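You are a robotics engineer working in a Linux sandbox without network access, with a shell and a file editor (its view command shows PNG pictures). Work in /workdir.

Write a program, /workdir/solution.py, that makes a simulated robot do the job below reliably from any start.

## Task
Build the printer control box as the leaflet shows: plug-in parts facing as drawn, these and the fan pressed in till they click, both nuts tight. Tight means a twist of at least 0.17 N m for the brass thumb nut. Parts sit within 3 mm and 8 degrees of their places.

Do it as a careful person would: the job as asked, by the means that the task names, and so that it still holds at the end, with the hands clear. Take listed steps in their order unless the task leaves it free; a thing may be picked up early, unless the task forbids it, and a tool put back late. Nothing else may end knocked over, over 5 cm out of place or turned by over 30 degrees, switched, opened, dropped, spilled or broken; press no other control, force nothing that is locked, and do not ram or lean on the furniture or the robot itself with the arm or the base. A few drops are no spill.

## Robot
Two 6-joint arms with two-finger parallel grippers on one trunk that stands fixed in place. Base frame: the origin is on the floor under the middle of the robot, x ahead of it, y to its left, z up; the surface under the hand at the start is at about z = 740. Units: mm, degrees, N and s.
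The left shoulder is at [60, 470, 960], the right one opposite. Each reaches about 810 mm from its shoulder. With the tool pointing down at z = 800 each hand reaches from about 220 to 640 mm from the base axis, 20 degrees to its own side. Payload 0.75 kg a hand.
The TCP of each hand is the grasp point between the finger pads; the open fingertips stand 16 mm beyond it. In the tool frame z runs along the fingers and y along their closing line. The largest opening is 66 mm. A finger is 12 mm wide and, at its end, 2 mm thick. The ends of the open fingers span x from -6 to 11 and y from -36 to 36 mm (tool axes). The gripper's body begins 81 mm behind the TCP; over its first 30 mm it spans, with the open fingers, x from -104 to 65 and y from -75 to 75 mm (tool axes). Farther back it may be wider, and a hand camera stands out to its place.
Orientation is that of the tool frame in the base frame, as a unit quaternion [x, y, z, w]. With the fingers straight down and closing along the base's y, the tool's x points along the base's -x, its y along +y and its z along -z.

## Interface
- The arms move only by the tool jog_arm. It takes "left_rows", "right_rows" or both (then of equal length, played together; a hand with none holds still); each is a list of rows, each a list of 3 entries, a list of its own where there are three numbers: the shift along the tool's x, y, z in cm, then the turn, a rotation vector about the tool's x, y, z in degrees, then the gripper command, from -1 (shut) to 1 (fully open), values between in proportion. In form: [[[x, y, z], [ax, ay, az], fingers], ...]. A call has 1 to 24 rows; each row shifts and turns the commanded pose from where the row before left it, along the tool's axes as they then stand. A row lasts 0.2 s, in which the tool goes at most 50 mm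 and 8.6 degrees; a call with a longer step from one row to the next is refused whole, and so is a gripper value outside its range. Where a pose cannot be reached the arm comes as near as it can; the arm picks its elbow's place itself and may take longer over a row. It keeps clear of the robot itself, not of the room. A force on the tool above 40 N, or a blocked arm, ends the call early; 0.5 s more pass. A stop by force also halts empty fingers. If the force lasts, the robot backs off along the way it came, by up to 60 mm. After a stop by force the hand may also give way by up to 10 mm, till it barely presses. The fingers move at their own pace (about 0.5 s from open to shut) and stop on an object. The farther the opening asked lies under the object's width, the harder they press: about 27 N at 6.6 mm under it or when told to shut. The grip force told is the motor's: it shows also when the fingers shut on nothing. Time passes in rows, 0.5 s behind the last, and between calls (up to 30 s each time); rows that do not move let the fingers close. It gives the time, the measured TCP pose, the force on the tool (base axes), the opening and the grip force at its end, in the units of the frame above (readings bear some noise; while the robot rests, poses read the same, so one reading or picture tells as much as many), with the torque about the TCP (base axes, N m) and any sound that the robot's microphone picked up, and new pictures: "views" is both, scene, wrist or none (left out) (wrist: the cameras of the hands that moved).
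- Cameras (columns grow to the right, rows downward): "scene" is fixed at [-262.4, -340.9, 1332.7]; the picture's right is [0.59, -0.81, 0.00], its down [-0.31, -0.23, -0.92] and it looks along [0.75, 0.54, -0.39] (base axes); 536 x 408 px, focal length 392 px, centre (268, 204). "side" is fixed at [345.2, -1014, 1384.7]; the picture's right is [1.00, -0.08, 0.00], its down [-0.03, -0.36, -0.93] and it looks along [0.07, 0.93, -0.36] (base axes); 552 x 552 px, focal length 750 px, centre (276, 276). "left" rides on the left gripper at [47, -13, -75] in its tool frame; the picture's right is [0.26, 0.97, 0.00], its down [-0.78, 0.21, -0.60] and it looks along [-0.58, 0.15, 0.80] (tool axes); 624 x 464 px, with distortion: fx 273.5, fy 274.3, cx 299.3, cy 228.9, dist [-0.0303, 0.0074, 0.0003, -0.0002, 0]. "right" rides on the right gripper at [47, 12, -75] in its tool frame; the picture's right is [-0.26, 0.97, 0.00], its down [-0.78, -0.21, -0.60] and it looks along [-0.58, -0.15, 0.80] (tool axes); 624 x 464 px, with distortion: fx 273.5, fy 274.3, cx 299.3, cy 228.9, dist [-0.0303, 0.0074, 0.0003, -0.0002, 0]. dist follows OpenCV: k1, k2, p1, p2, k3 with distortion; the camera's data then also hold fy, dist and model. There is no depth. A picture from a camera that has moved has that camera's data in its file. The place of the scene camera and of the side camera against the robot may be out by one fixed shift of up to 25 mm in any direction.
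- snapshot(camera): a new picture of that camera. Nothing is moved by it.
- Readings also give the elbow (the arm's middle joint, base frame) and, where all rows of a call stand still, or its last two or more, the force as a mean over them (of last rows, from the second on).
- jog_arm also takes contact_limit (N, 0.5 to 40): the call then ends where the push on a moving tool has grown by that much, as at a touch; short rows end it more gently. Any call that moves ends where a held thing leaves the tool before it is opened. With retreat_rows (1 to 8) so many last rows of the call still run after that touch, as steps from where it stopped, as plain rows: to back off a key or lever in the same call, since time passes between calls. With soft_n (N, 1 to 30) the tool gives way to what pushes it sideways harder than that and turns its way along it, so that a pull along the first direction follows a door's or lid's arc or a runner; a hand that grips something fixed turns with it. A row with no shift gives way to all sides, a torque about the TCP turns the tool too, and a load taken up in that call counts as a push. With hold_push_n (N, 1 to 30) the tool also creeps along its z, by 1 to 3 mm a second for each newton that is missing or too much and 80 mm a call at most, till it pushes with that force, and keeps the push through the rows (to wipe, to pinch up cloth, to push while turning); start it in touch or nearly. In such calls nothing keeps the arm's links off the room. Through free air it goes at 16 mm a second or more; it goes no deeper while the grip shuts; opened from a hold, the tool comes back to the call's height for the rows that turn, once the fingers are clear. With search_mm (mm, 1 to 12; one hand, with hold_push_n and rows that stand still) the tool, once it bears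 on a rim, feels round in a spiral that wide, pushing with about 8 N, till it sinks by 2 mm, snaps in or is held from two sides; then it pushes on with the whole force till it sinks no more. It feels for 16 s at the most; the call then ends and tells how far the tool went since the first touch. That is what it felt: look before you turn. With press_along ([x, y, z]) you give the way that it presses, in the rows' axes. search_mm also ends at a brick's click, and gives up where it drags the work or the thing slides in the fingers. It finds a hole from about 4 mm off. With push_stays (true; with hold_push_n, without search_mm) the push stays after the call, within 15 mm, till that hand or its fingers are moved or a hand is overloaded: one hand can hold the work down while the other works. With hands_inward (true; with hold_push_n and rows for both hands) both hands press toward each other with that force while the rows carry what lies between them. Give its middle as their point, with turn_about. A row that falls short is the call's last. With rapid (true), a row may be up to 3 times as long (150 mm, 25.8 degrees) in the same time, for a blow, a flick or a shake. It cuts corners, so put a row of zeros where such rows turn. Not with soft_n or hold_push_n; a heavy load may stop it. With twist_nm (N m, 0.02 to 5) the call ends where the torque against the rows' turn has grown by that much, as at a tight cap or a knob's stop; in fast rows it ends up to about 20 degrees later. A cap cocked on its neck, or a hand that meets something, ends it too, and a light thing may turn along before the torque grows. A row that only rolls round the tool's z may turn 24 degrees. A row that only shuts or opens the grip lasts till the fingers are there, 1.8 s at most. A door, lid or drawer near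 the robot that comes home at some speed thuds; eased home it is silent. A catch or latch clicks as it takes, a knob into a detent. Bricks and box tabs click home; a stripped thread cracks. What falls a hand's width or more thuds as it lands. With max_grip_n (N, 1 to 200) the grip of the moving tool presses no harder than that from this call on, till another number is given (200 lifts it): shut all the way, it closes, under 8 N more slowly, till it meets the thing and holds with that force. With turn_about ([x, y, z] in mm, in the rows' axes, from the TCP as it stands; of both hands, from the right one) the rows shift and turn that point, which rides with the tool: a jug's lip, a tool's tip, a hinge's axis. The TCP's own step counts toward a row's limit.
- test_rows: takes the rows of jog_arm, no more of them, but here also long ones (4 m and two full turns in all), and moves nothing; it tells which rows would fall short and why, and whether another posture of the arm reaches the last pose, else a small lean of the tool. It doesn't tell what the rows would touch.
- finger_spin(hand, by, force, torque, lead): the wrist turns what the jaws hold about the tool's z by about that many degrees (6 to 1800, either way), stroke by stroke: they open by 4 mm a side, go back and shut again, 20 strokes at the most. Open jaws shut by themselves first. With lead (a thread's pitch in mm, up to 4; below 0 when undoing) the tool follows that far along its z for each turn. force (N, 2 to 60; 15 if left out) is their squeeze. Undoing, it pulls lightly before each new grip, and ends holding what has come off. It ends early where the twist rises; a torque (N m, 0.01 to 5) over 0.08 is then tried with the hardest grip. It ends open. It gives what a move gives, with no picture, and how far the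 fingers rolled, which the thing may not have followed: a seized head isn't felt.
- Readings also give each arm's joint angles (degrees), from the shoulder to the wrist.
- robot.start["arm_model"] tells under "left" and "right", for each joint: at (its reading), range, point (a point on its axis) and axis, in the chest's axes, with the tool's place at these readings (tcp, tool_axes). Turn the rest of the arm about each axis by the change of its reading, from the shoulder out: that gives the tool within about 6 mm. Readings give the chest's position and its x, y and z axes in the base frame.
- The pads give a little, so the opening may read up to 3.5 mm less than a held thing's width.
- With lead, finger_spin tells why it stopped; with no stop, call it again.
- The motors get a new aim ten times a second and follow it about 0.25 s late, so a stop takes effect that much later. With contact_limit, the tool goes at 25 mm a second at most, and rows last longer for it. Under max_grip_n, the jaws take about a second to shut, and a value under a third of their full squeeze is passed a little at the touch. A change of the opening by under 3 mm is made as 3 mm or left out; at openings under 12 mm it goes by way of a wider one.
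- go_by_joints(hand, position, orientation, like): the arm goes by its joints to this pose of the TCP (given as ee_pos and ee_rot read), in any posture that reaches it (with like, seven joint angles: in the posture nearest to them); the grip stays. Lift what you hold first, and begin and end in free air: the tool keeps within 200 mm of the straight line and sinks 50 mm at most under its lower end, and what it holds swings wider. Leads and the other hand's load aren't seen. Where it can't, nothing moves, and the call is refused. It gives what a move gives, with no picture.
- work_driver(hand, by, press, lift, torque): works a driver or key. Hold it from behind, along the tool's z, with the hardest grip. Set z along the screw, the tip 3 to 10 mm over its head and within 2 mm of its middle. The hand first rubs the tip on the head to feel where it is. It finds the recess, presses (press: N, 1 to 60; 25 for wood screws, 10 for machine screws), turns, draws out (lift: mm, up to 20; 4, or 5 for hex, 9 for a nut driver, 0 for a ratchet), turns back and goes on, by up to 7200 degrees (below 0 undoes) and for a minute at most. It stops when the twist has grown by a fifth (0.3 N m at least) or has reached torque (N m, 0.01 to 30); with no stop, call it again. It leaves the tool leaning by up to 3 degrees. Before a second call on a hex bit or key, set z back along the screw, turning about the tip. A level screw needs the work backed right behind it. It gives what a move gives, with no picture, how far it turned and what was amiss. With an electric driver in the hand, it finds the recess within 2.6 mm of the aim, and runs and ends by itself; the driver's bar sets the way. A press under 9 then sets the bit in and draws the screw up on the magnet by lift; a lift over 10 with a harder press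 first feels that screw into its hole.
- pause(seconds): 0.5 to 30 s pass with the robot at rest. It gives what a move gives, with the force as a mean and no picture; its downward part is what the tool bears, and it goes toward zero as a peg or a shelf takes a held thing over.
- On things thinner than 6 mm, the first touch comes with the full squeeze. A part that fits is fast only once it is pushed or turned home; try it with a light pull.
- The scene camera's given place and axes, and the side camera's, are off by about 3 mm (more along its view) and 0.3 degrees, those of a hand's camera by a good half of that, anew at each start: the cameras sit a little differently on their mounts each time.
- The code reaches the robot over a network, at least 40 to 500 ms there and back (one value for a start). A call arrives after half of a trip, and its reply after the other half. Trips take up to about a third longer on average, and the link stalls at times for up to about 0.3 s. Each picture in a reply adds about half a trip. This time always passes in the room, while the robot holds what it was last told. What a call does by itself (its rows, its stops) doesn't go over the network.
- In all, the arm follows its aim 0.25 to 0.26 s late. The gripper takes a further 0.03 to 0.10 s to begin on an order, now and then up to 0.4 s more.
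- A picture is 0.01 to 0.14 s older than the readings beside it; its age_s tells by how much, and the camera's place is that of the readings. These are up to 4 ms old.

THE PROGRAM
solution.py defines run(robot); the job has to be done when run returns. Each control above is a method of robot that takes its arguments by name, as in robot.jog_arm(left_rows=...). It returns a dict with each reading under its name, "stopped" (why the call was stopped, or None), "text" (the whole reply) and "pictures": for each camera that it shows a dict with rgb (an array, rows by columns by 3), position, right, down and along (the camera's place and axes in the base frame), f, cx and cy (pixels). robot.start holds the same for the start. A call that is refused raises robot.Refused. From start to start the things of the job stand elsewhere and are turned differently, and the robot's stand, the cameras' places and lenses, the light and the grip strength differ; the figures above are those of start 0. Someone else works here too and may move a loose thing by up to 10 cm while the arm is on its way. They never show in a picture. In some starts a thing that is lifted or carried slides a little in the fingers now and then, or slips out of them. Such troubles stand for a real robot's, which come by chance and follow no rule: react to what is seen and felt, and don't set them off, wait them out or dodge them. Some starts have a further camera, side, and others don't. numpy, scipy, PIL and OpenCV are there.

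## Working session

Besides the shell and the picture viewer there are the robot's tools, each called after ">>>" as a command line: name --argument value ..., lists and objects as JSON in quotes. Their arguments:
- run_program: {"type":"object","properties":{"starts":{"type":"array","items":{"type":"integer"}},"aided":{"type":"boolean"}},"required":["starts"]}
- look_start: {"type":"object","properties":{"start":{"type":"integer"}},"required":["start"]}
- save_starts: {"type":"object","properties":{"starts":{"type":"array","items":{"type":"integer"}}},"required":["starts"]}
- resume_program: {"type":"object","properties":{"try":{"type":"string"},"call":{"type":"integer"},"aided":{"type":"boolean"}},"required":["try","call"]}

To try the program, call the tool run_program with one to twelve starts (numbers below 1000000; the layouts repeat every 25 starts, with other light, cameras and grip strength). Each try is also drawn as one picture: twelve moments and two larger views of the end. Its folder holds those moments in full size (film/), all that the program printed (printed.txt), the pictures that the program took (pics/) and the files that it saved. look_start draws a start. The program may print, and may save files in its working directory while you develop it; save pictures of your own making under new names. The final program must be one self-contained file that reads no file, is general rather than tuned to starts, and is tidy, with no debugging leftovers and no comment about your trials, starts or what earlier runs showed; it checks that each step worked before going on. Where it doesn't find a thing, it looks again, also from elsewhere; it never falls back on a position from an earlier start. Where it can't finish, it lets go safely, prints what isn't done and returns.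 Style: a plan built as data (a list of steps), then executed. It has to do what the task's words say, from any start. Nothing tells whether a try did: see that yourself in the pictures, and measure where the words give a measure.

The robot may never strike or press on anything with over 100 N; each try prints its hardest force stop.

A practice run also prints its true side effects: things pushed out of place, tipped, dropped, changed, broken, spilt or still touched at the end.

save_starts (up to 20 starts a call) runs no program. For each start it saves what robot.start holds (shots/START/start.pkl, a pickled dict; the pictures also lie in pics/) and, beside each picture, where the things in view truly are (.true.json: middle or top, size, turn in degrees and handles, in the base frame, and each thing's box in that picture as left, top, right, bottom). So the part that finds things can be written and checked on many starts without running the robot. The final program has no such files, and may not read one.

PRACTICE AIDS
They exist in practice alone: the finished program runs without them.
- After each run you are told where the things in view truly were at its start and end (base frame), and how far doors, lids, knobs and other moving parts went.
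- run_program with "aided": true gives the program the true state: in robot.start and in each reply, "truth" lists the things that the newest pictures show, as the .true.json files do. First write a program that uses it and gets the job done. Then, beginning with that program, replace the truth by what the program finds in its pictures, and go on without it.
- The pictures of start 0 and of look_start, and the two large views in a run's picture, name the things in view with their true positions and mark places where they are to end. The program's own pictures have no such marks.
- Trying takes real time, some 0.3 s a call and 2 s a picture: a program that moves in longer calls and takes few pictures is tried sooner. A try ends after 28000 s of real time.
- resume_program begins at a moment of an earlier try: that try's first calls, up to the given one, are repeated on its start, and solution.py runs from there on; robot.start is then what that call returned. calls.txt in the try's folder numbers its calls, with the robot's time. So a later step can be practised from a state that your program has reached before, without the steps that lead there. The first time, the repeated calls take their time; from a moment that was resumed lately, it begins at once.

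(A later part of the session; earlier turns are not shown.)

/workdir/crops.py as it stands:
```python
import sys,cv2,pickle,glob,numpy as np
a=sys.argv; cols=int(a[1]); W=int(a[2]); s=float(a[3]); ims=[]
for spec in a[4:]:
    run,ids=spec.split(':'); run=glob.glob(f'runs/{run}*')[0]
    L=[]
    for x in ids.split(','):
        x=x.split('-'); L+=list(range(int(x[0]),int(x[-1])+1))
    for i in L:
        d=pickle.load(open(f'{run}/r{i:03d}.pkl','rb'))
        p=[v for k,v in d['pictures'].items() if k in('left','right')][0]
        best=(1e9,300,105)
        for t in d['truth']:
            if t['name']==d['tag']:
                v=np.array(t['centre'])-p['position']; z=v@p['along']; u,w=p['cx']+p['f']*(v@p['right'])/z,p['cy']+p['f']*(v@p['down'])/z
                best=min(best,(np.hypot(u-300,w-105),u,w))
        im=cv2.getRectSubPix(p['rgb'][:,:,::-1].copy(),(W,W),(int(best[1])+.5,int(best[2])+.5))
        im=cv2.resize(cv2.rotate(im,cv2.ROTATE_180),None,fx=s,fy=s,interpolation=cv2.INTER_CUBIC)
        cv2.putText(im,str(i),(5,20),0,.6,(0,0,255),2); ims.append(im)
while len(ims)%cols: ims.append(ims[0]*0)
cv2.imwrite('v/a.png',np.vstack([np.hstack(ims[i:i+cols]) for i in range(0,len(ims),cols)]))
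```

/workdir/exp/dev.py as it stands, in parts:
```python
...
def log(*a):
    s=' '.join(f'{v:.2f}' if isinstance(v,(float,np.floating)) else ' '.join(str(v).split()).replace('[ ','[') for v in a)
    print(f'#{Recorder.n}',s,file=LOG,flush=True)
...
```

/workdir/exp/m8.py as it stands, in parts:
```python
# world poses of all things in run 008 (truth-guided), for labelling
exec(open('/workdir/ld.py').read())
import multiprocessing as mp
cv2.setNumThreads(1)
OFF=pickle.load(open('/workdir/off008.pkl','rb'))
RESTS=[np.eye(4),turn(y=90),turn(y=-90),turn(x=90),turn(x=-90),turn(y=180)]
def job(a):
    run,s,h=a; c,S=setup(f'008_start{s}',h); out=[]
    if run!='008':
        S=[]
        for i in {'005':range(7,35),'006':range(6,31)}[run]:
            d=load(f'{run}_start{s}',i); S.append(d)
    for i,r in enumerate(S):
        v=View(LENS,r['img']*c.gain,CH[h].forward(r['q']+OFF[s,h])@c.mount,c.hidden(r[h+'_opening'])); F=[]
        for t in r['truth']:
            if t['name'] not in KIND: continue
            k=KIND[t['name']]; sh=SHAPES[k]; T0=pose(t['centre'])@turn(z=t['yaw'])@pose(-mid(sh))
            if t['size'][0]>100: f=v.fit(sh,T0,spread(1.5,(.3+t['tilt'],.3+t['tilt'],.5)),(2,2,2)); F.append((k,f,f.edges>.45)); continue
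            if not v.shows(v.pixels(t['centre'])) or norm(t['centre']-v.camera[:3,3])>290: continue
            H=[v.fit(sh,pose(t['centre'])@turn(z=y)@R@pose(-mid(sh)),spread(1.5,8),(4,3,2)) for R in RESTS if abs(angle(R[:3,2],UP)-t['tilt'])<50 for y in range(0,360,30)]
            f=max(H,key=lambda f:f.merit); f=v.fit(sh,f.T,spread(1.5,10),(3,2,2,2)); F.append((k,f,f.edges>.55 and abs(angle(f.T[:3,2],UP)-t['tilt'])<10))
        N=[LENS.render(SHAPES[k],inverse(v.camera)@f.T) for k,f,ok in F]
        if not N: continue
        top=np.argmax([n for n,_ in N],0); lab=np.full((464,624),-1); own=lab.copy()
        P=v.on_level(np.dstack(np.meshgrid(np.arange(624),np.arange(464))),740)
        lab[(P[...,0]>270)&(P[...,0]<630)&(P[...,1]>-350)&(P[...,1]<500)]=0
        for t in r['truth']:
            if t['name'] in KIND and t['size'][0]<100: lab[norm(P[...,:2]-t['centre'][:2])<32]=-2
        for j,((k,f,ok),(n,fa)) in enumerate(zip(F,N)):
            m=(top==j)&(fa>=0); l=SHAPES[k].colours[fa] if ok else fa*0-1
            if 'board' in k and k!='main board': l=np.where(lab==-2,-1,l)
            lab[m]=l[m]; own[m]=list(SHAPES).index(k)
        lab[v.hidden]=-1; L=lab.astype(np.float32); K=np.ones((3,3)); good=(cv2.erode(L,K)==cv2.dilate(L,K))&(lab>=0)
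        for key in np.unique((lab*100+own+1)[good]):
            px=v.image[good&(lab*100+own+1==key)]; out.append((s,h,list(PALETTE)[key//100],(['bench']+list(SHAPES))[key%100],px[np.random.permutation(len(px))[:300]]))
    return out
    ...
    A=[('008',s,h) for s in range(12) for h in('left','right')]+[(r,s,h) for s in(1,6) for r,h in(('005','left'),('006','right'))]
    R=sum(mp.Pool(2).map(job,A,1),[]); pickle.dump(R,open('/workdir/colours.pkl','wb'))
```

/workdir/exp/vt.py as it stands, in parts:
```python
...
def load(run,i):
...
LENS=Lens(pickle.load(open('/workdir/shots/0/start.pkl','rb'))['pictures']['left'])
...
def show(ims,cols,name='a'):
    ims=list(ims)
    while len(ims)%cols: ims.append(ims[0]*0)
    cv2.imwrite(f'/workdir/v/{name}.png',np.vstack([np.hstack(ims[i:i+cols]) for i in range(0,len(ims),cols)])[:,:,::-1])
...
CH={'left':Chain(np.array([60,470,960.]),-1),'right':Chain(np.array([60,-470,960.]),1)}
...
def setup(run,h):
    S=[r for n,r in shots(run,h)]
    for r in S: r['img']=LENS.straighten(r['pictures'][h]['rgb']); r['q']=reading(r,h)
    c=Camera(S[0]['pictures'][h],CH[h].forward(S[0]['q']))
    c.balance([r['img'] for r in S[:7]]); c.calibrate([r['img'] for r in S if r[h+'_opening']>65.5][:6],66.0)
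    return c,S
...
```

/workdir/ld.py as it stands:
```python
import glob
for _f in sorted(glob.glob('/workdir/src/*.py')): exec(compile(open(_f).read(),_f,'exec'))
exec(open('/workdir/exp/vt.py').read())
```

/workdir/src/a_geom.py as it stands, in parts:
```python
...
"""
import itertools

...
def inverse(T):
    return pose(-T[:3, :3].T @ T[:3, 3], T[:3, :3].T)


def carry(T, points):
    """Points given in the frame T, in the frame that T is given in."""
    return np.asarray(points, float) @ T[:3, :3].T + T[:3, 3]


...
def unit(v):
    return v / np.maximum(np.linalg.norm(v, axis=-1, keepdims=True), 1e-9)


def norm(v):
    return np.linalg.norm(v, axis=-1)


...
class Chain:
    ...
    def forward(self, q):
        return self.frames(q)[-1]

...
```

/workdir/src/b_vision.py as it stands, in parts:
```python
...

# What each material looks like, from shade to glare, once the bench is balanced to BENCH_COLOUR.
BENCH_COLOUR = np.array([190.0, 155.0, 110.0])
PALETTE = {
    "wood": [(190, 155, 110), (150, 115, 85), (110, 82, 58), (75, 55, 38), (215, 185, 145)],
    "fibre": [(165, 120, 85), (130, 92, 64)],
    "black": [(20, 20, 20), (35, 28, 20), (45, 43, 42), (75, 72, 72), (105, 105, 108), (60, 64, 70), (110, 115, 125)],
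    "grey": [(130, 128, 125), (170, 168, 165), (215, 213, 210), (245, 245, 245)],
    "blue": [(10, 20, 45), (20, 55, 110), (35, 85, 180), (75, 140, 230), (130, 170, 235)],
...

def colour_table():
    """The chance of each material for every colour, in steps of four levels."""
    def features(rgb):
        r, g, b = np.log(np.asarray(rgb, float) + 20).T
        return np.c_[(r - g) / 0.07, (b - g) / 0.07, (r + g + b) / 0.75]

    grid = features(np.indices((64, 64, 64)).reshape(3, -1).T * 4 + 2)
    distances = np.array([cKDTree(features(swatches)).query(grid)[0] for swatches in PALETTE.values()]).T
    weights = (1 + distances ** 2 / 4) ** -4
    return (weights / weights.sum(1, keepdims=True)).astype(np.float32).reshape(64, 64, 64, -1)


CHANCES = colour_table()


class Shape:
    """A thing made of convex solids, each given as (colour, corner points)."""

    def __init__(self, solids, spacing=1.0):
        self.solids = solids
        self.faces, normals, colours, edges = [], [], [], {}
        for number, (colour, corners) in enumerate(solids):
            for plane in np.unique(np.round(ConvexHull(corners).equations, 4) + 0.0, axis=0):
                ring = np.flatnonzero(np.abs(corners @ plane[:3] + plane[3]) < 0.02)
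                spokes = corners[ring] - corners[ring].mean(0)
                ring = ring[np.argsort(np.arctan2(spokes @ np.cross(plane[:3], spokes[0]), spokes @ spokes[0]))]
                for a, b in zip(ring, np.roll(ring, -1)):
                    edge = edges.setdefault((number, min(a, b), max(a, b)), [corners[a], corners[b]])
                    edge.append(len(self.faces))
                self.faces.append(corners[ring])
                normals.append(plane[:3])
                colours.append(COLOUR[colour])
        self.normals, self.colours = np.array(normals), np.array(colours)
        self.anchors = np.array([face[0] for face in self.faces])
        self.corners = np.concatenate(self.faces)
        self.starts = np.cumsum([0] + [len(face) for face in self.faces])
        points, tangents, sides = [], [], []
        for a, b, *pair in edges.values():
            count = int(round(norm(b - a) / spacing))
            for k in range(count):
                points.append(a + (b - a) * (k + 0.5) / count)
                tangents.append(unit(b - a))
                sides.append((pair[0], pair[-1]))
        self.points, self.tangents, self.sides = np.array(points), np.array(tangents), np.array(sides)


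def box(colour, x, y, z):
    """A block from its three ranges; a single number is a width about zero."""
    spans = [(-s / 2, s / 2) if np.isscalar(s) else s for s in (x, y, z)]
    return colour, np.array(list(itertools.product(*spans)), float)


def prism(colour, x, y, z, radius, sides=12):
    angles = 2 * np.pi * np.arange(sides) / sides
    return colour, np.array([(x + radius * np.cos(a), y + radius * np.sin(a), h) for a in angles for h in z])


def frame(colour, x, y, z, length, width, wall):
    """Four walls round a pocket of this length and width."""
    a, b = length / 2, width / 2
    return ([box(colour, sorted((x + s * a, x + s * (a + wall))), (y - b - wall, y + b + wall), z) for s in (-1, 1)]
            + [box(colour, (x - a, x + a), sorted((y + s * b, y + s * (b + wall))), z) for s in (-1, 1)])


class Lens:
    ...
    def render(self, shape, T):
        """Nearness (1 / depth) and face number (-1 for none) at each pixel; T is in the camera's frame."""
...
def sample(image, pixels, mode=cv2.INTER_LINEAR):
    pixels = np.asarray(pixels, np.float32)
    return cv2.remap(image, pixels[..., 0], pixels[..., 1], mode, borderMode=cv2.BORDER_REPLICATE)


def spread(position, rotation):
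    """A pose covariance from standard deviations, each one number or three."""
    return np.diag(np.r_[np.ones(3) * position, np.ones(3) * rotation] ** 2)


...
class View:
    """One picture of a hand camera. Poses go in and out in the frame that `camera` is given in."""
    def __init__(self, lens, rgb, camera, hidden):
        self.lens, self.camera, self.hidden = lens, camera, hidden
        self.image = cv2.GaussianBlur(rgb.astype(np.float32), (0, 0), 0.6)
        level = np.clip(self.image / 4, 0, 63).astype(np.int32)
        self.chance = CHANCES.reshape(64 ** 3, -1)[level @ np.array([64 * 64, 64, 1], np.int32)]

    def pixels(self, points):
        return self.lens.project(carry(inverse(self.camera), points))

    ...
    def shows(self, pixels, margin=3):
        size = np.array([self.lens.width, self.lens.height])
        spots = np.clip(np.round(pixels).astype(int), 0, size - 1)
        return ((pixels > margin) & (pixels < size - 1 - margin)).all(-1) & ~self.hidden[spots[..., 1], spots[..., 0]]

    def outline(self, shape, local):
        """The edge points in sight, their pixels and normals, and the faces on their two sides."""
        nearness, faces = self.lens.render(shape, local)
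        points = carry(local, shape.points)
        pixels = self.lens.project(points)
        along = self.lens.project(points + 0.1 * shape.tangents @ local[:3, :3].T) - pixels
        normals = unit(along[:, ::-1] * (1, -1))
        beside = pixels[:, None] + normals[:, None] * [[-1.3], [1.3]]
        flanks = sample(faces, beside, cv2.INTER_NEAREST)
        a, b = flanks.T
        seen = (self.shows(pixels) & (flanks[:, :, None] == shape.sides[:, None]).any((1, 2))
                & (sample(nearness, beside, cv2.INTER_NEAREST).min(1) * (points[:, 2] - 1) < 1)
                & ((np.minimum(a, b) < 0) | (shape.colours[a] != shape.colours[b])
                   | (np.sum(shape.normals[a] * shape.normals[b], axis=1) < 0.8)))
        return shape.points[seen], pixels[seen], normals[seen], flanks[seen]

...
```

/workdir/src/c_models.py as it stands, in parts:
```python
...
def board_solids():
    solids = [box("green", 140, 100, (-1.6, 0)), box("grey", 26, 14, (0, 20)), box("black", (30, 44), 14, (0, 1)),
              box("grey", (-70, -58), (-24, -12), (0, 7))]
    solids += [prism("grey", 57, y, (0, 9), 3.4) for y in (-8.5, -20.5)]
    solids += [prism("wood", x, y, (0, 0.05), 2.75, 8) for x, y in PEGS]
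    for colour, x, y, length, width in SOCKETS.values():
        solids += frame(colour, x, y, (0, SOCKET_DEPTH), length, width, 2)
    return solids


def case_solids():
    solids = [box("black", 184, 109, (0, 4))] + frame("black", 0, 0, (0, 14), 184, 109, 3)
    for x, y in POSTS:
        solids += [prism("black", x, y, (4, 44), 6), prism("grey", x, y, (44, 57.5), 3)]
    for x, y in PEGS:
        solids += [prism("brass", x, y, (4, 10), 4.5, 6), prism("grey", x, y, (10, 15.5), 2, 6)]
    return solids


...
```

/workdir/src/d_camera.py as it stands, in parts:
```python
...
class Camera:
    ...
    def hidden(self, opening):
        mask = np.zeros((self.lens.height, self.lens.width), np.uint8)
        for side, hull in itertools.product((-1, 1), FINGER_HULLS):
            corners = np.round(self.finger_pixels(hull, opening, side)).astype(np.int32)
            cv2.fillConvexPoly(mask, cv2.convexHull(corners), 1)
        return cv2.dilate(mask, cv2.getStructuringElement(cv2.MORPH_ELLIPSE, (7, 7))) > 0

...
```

View /workdir/v/a.png

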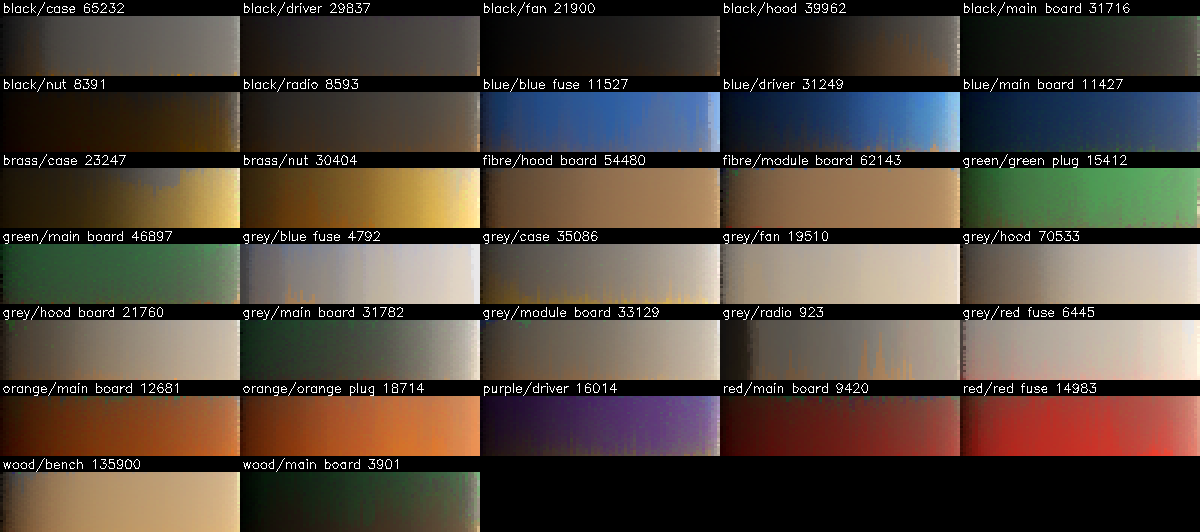

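```bash
cd /workdir; cat > exp/m9.py <<'E'
# learn the palette from colours.pkl
exec(open('/workdir/ld.py').read())
import textwrap
R=pickle.load(open('/workdir/colours.pkl','rb')); rng=np.random.default_rng(0)
SRC={'wood':['wood/bench'],'fibre':['fibre/hood board','fibre/module board'],'black':['black/driver','black/driver','black/fan','black/radio','black/main board'],'slate':['black/case'],
'grey':['grey/hood','grey/hood','grey/fan','grey/module board','grey/red fuse','grey/blue fuse','grey/case'],'blue':['blue/driver','blue/driver','blue/blue fuse','blue/main board'],'purple':['purple/driver'],'red':['red/red fuse','red/red fuse','red/main board'],
'green':['green/green plug'],'circuit':['green/main board'],'orange':['orange/orange plug','orange/orange plug','orange/main board'],'brass':['brass/nut']}
K=dict(wood=8,fibre=8,black=8,slate=6,grey=10,blue=10,purple=4,red=6,green=6,circuit=6,orange=6,brass=8)
def feat(p): r,g,b=np.log(np.clip(p,0,255)+20).T; return np.c_[r-g,b-g,(r+g+b)/3]
def back(f): g=f[:,2]-(f[:,0]+f[:,1])/3; return np.exp(np.c_[g+f[:,0],g,g+f[:,1]])-20
D={}
for k,L in SRC.items():
    P=[np.concatenate([r[4] for r in R if '/'.join(r[2:4])==s]) for s in L]; D[k]=feat(np.concatenate([p[rng.integers(len(p),size=12000//len(L))] for p in P]))
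sc=np.array([.03,.03,.12]); TREE={k:cKDTree(v/sc) for k,v in D.items()}
def dens(k,x): return (TREE[k].query(x/sc,[25])[0][:,0]+.3)**-3
def kern(x,M,w): return (1+(((x[:,None]-M)/[w,w,.17])**2).sum(-1)/6)**-4.5/w**2
out={}
for k,x in D.items():
    own=dens(k,x); rivals=[j for j in D if j!=k and not {j,k}<={'black','slate'} and not {j,k}<={'grey','slate'}]
    keep=own/(own+.5*sum(dens(j,x) for j in rivals)); wt=keep**3*np.maximum(own,np.percentile(own,8))**-.45; wt/=wt.sum(); best=None
    for rep in range(3):
        M=x[rng.choice(len(x),K[k],p=wt)]; w=.06
        for it in range(50):
            p=kern(x,M,w); r=p/(p.sum(1,keepdims=True)+.05)*wt[:,None]; u=9/(6+(((x[:,None]-M)/[w,w,.17])**2).sum(-1))
            M=(r*u).T@x/(r*u).sum(0)[:,None]; w=np.sqrt((r*u*((x[:,None,:2]-M[:,:2])**2).mean(-1)).sum()/r.sum())
        ll=wt@np.log(p.sum(1)+.05)
        if best is None or ll>best[0]: best=(ll,M,w)
    _,M,w=best; out[k]=(round(float(np.hypot(w,.015)),3),M[np.argsort(M[:,2])])
for k,x in D.items(): print(k.ljust(8),np.bincount(np.argmax([kern(x,M,w).mean(1) for w,M in out.values()],0),minlength=12)//120)
txt=''
for k,(w,M) in out.items(): txt+=f'    "{k}": ({w}, "'+' '.join('%02x%02x%02x'%tuple(np.clip(np.round(c),0,255).astype(int)) for c in back(M))+'"),\n'
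s=open('/workdir/src/b_vision.py').read(); i=s.index('PALETTE = {\n')+12; j=s.index('}\nCOLOUR'); open('/workdir/src/b_vision.py','w').write(s[:i]+txt+s[j:]); print(txt)
E
python3 exp/m9.py; python3 - <<'E'
s=open('/workdir/src/b_vision.py').read()
i=s.index('def colour_table'); j=s.index('CHANCES =')
s=s[:i]+'''def colour_table():
    """For every colour, in steps of four levels: the chance of each material against all the others."""
    def features(rgb, width):
        r, g, b = np.log(rgb + 20.0).T
        return np.c_[(r - g) / width, (b - g) / width, (r + g + b) / 0.55].astype(np.float32)

    densities = []
    for width, codes in PALETTE.values():
        grid = features(np.indices((64, 64, 64)).reshape(3, -1).T * 4 + 2, width)
        swatches = features(np.reshape(list(bytes.fromhex(codes)), (-1, 3)), width)
        densities.append(np.mean([(1 + norm(grid - one) ** 2 / 6) ** -4.5 for one in swatches], axis=0) / width ** 2)
    densities = np.array(densities).T
    shares = densities * [0.4 if name in ("wood", "fibre") else 0.1 for name in PALETTE]
    return (densities / (densities + shares.sum(1, keepdims=True) - shares + 1e-3)).astype(np.float32)


'''+s[j:]
s=s.replace("CHANCES.reshape(64 ** 3, -1)[","CHANCES[").replace("# What each material looks like, from shade to glare, once the bench is balanced to BENCH_COLOUR.","# Each material's spread of tint and its colours from shade to glare, with the bench balanced to BENCH_COLOUR.")
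open('/workdir/src/b_vision.py','w').write(s)
s=open('/workdir/src/c_models.py').read()
s=s.replace('box("green", 140','box("circuit", 140').replace('[box("black", 184, 109, (0, 4))] + frame("black"','[box("slate", 184, 109, (0, 4))] + frame("slate"').replace('prism("wood", x, y, (0, 0.05)','prism("black", x, y, (0, 0.05)')
open('/workdir/src/c_models.py','w').write(s)
E
cat > /tmp/t.py <<'E'
exec(open('/workdir/ld.py').read())
COL=np.array([(200,180,130),(140,100,70),(0,0,0),(90,100,120),(255,255,255),(0,0,255),(200,0,255),(255,0,0),(0,255,0),(0,110,60),(255,128,0),(255,255,0)],np.uint8); ims=[]
for s,h,i in((1,'left',9),(5,'right',2),(4,'left',4)):
    c,S=setup(f'008_start{s}',h); v=View(LENS,S[i]['img']*c.gain,None,None); ims+=[S[i]['img'][:280],COL[v.chance.argmax(2)][:280]]
show(ims,2)
E
python3 /tmp/t.py
```

```text
wood     [76 17  1  3  0  0  0  0  0  0  0  0]
fibre    [ 8 85  2  1  0  0  0  0  0  0  0  0]
black    [ 0  2 64 28  1  0  0  0  0  1  0  0]
slate    [ 0  1  9 83  4  0  0  0  0  0  0  0]
grey     [ 2  1  2 13 79  0  0  0  0  0  0  1]
blue     [ 0  0  1  0  0 95  0  0  0  0  0  0]
purple   [ 0  0  2  0  1  0 95  0  0  0  0  0]
red      [ 0  0  0  0  0  0  0 97  0  0  0  0]
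green    [ 0  0  0  0  0  0  0  0 95  3  0  0]
circuit  [ 0  0  1  0  0  0  0  0  5 91  0  0]
orange   [ 0  0  0  0  0  0  0  0  0  0 95  1]
brass    [ 2  0  0  0  0  0  0  0  0  0  0 96]
    "wood": (0.019, "805f3d b49060 b79467 b8966b bc9b70 c09f76 c4a47b caac85"),
    "fibre": (0.018, "63462d 7a5e44 815f41 8b6949 8b6a4b 8d6b4b 9d7852 a9845d"),
    "black": (0.035, "090807 101710 1d150f 1e1b19 1c2019 332f2c 383028 45403b"),
    "slate": (0.022, "191918 30261c 524b41 534f4b 67635e 6b665e"),
    "grey": (0.021, "837360 807365 8d8b8f be9f91 baab96 bdb09f bdb09f bbb0a4 b8b0aa bdb2a6"),
    "blue": (0.065, "0b131e 0a1931 0c2232 222837 162e51 283e61 2d548d 465c80 4775ac 7798ba"),
    "purple": (0.079, "271723 281433 523565 6a5376"),
    "red": (0.06, "53140e 461910 ae2c23 a3372d 994136 a85b4e"),
    "green": (0.042, "294521 323f1f 46874a 4c844b 658a58 60945c"),
    "circuit": (0.039, "26502f 315938 36583a 3a553a 496045 6b7c63"),
    "orange": (0.06, "4f1f08 76330c 6f3719 a1501f b16030 bc7345"),
    "brass": (0.043, "3d2b0f 583a14 613c11 6e420f 7a5925 ae8639 c8a352 e9cc84"),
```

View /workdir/v/a.png

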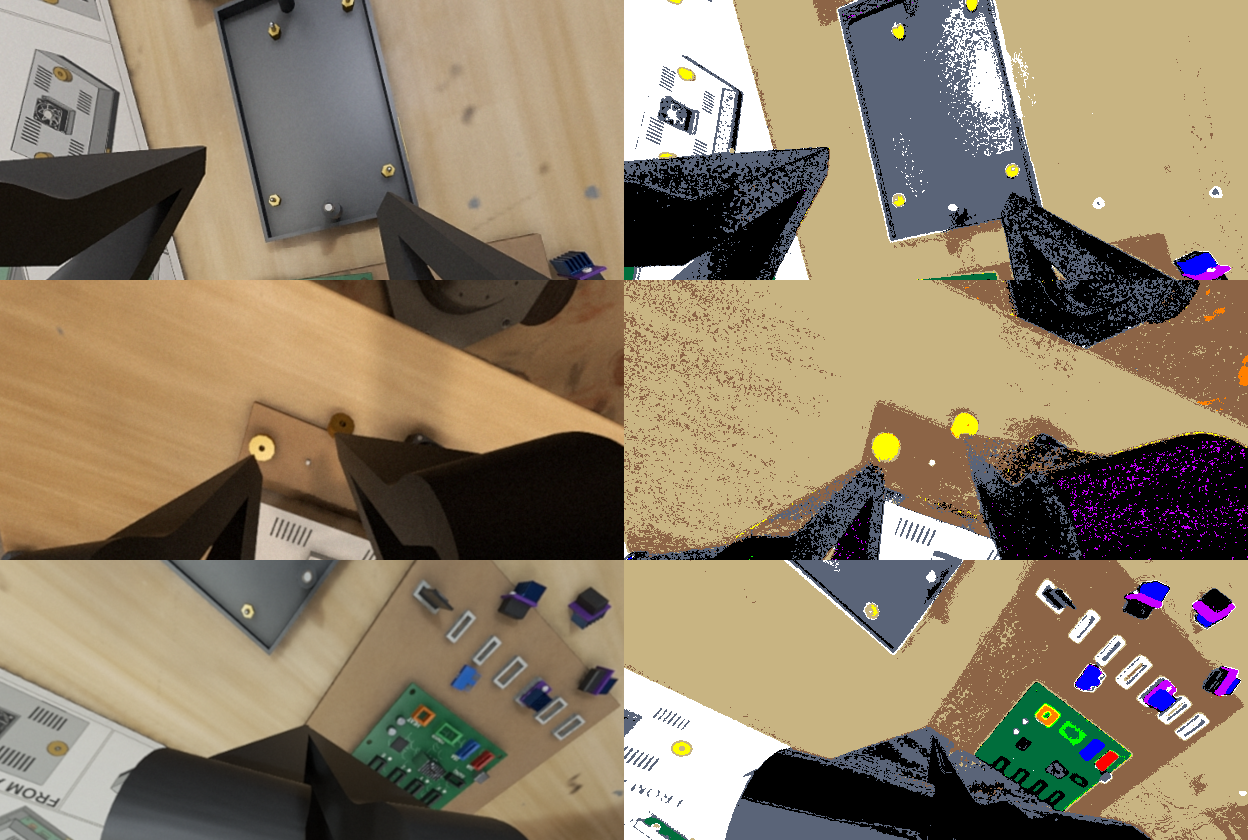

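```bash
cd /workdir; python3 - <<'E'
s=open('/workdir/src/b_vision.py').read()
i=s.index('PALETTE = {\n')+12; j=s.index('}\nCOLOUR')
s=s[:i]+'''    "wood": (0.02, "50381f 805f3d 9c7b50 b49060 b8966b c09f76 caac85 dcc098"),
    "fibre": (0.02, "44301e 63462d 7a5e44 815f41 8b6a4b 9d7852 a9845d b8956f"),
    "black": (0.03, "090807 101710 1d150f 1e1b19 1c2019 332f2c 383028 45403b 534f4b 6b665e 737373 908d8e"),
    "grey": (0.025, "6b5e50 837360 8d8b8f be9f91 baab96 bdb09f b8b0aa 9a9488 dcd0c0 f5ecdd"),
    "blue": (0.06, "0b131e 0a1931 0c2232 222837 162e51 283e61 2d548d 465c80 4775ac 7798ba 2c62b4 a0c0e8"),
    "purple": (0.07, "2c1830 38184c 523565 6a5376 5f2d8c"),
    "red": (0.06, "53140e 461910 ae2c23 a3372d 994136 c83028 d87068"),
    "green": (0.042, "294521 323f1f 46874a 4c844b 658a58 60945c 4ca856 80c084"),
    "circuit": (0.04, "182c1a 26502f 315938 3a553a 496045 6b7c63 3c7448"),
    "orange": (0.055, "4f1f08 76330c 6f3719 a1501f b16030 dc7430 e89058"),
    "brass": (0.04, "3d2b0f 583a14 6e420f 7a5925 98701c ae8639 c8a352 e9cc84"),
'''+s[j:]
s=s.replace('else 0.1 for name','else 0.05 for name')
open('/workdir/src/b_vision.py','w').write(s)
s=open('/workdir/src/c_models.py').read().replace('"slate"','"black"'); open('/workdir/src/c_models.py','w').write(s)
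E
cat > /tmp/t.py <<'E'
exec(open('/workdir/ld.py').read())
OFF=pickle.load(open('/workdir/off008.pkl','rb')); ims=[]
Y,X=np.meshgrid(np.arange(750,-550,-2.5),np.arange(800,50,-2.5)); P=np.dstack([X,Y,X*0+740])
for s in(0,1,2):
    A=0;W=1e-9;Cw=0
    for h in('left','right'):
        c,S=setup(f'008_start{s}',h)
        for r in S:
            v=View(LENS,r['img']*c.gain,CH[h].forward(r['q']+OFF[s,h])@c.mount,c.hidden(r[h+'_opening'])); u=v.pixels(P)
            w=(v.shows(u)*unit(v.camera[:3,3]-P)[...,2]**8)[...,None]; A=A+w*sample(v.image,u); W=W+w; Cw=Cw+w*sample(v.chance[...,[0,1,3]].copy(),u)*255
    for im in(A/W,Cw/W):
        im=np.clip(im,0,255).astype(np.uint8)
        for x in range(100,800,100): im[int((800-x)/2.5),::6]=255; cv2.putText(im,str(x),(0,int((800-x)/2.5)),0,.4,(0,255,255))
        ims.append(im)
show(ims,2)
E
python3 /tmp/t.py
```

```text
(no output)
```

View /workdir/v/a.png

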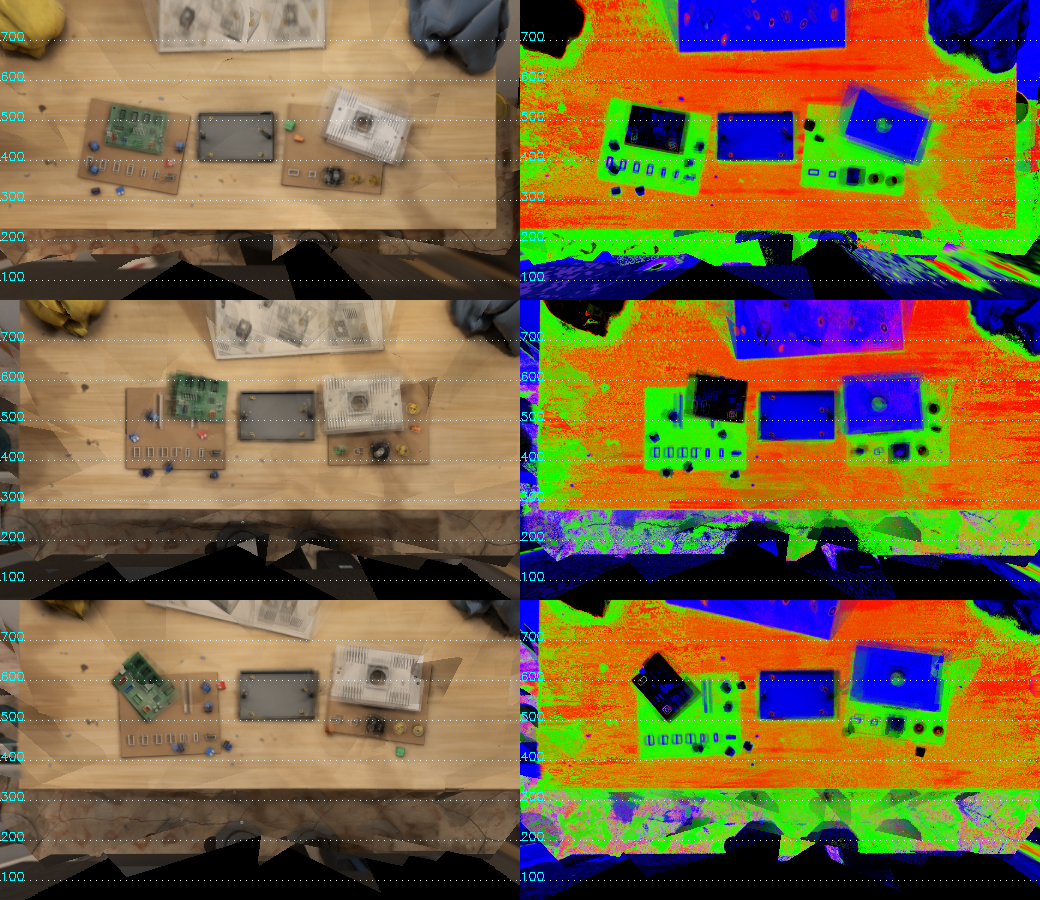

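```bash
cd /workdir
python3 - <<'E'
s=open('src/b_vision.py').read()
s=s.replace('''        self.solids = solids
        self.faces, normals, colours, edges = [], [], [], {}
        for number, (colour, corners) in enumerate(solids):
''','''        self.solids = solids  # dev
        self.faces, self.first_faces, normals, colours, edges = [], [], [], [], {}
        for number, (colour, corners) in enumerate(solids):
            self.first_faces.append(len(self.faces))
''')
s=s.replace('''        self.points, self.tangents, self.sides = np.array(points), np.array(tangents), np.array(sides)
''','''        self.points, self.tangents, self.sides = np.array(points), np.array(tangents), np.array(sides)
        self.middle = (self.corners.min(0) + self.corners.max(0)) / 2
        self.half = np.ptp(self.corners, axis=0) / 2

    def distance(self, points, far):
        """How far at least each point is from the shape (below zero: inside), up to `far`."""
        distances = np.full(len(points), float(far))
        near = np.flatnonzero((np.abs(points - self.middle) < self.half + far).all(1))
        if len(near):
            heights = self.normals @ points[near].T - np.sum(self.normals * self.anchors, axis=1)[:, None]
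            distances[near] = np.min([faces.max(0) for faces in np.split(heights, self.first_faces[1:])], axis=0)
        return np.minimum(distances, far)
''')
s=s.replace('''    def outline(self''','''    def backdrop(self, things):
        """The nearness and the material (-1 for none) that these things give each pixel."""
        nearness, colours = np.zeros(self.hidden.shape, np.float32), np.full(self.hidden.shape, -1)
        for thing in things:
            near, faces = self.lens.render(thing.shape, inverse(self.camera) @ thing.T)
            front = near > nearness
            nearness[front], colours[front] = near[front], thing.shape.colours[faces[front]]
        return nearness, colours

    def past(self, things, margin=3):
        """This view without the pixels that these things cover."""
        view = copy.copy(self)
        view.hidden = self.hidden | widen(self.backdrop(things)[1] >= 0, margin)
        return view

    def share(self, shape, T):
        """How much of the shape lies in the free part of the picture."""
        return self.shows(self.pixels(carry(T, shape.points))).mean()

    def outline(self''')
s=s.replace('''def spread(''','''def widen(mask, by):
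    return cv2.dilate(mask.astype(np.uint8), cv2.getStructuringElement(cv2.MORPH_ELLIPSE, (2 * by + 1,) * 2)) > 0


def spread(''')
open('src/b_vision.py','w').write(s)
s=open('src/a_geom.py').read().replace('import itertools','import copy\nimport itertools\nfrom collections import namedtuple'); open('src/a_geom.py','w').write(s)
s=open('src/d_camera.py').read().replace("return cv2.dilate(mask, cv2.getStructuringElement(cv2.MORPH_ELLIPSE, (7, 7))) > 0","return widen(mask, 3)"); open('src/d_camera.py','w').write(s)
E
python3 crops.py 8 110 2 005_start6:31-34 005_start1:27-30 006_start6:6-9 006_start6:11-14 005_start6:7-14
```

```text
(no output)
```

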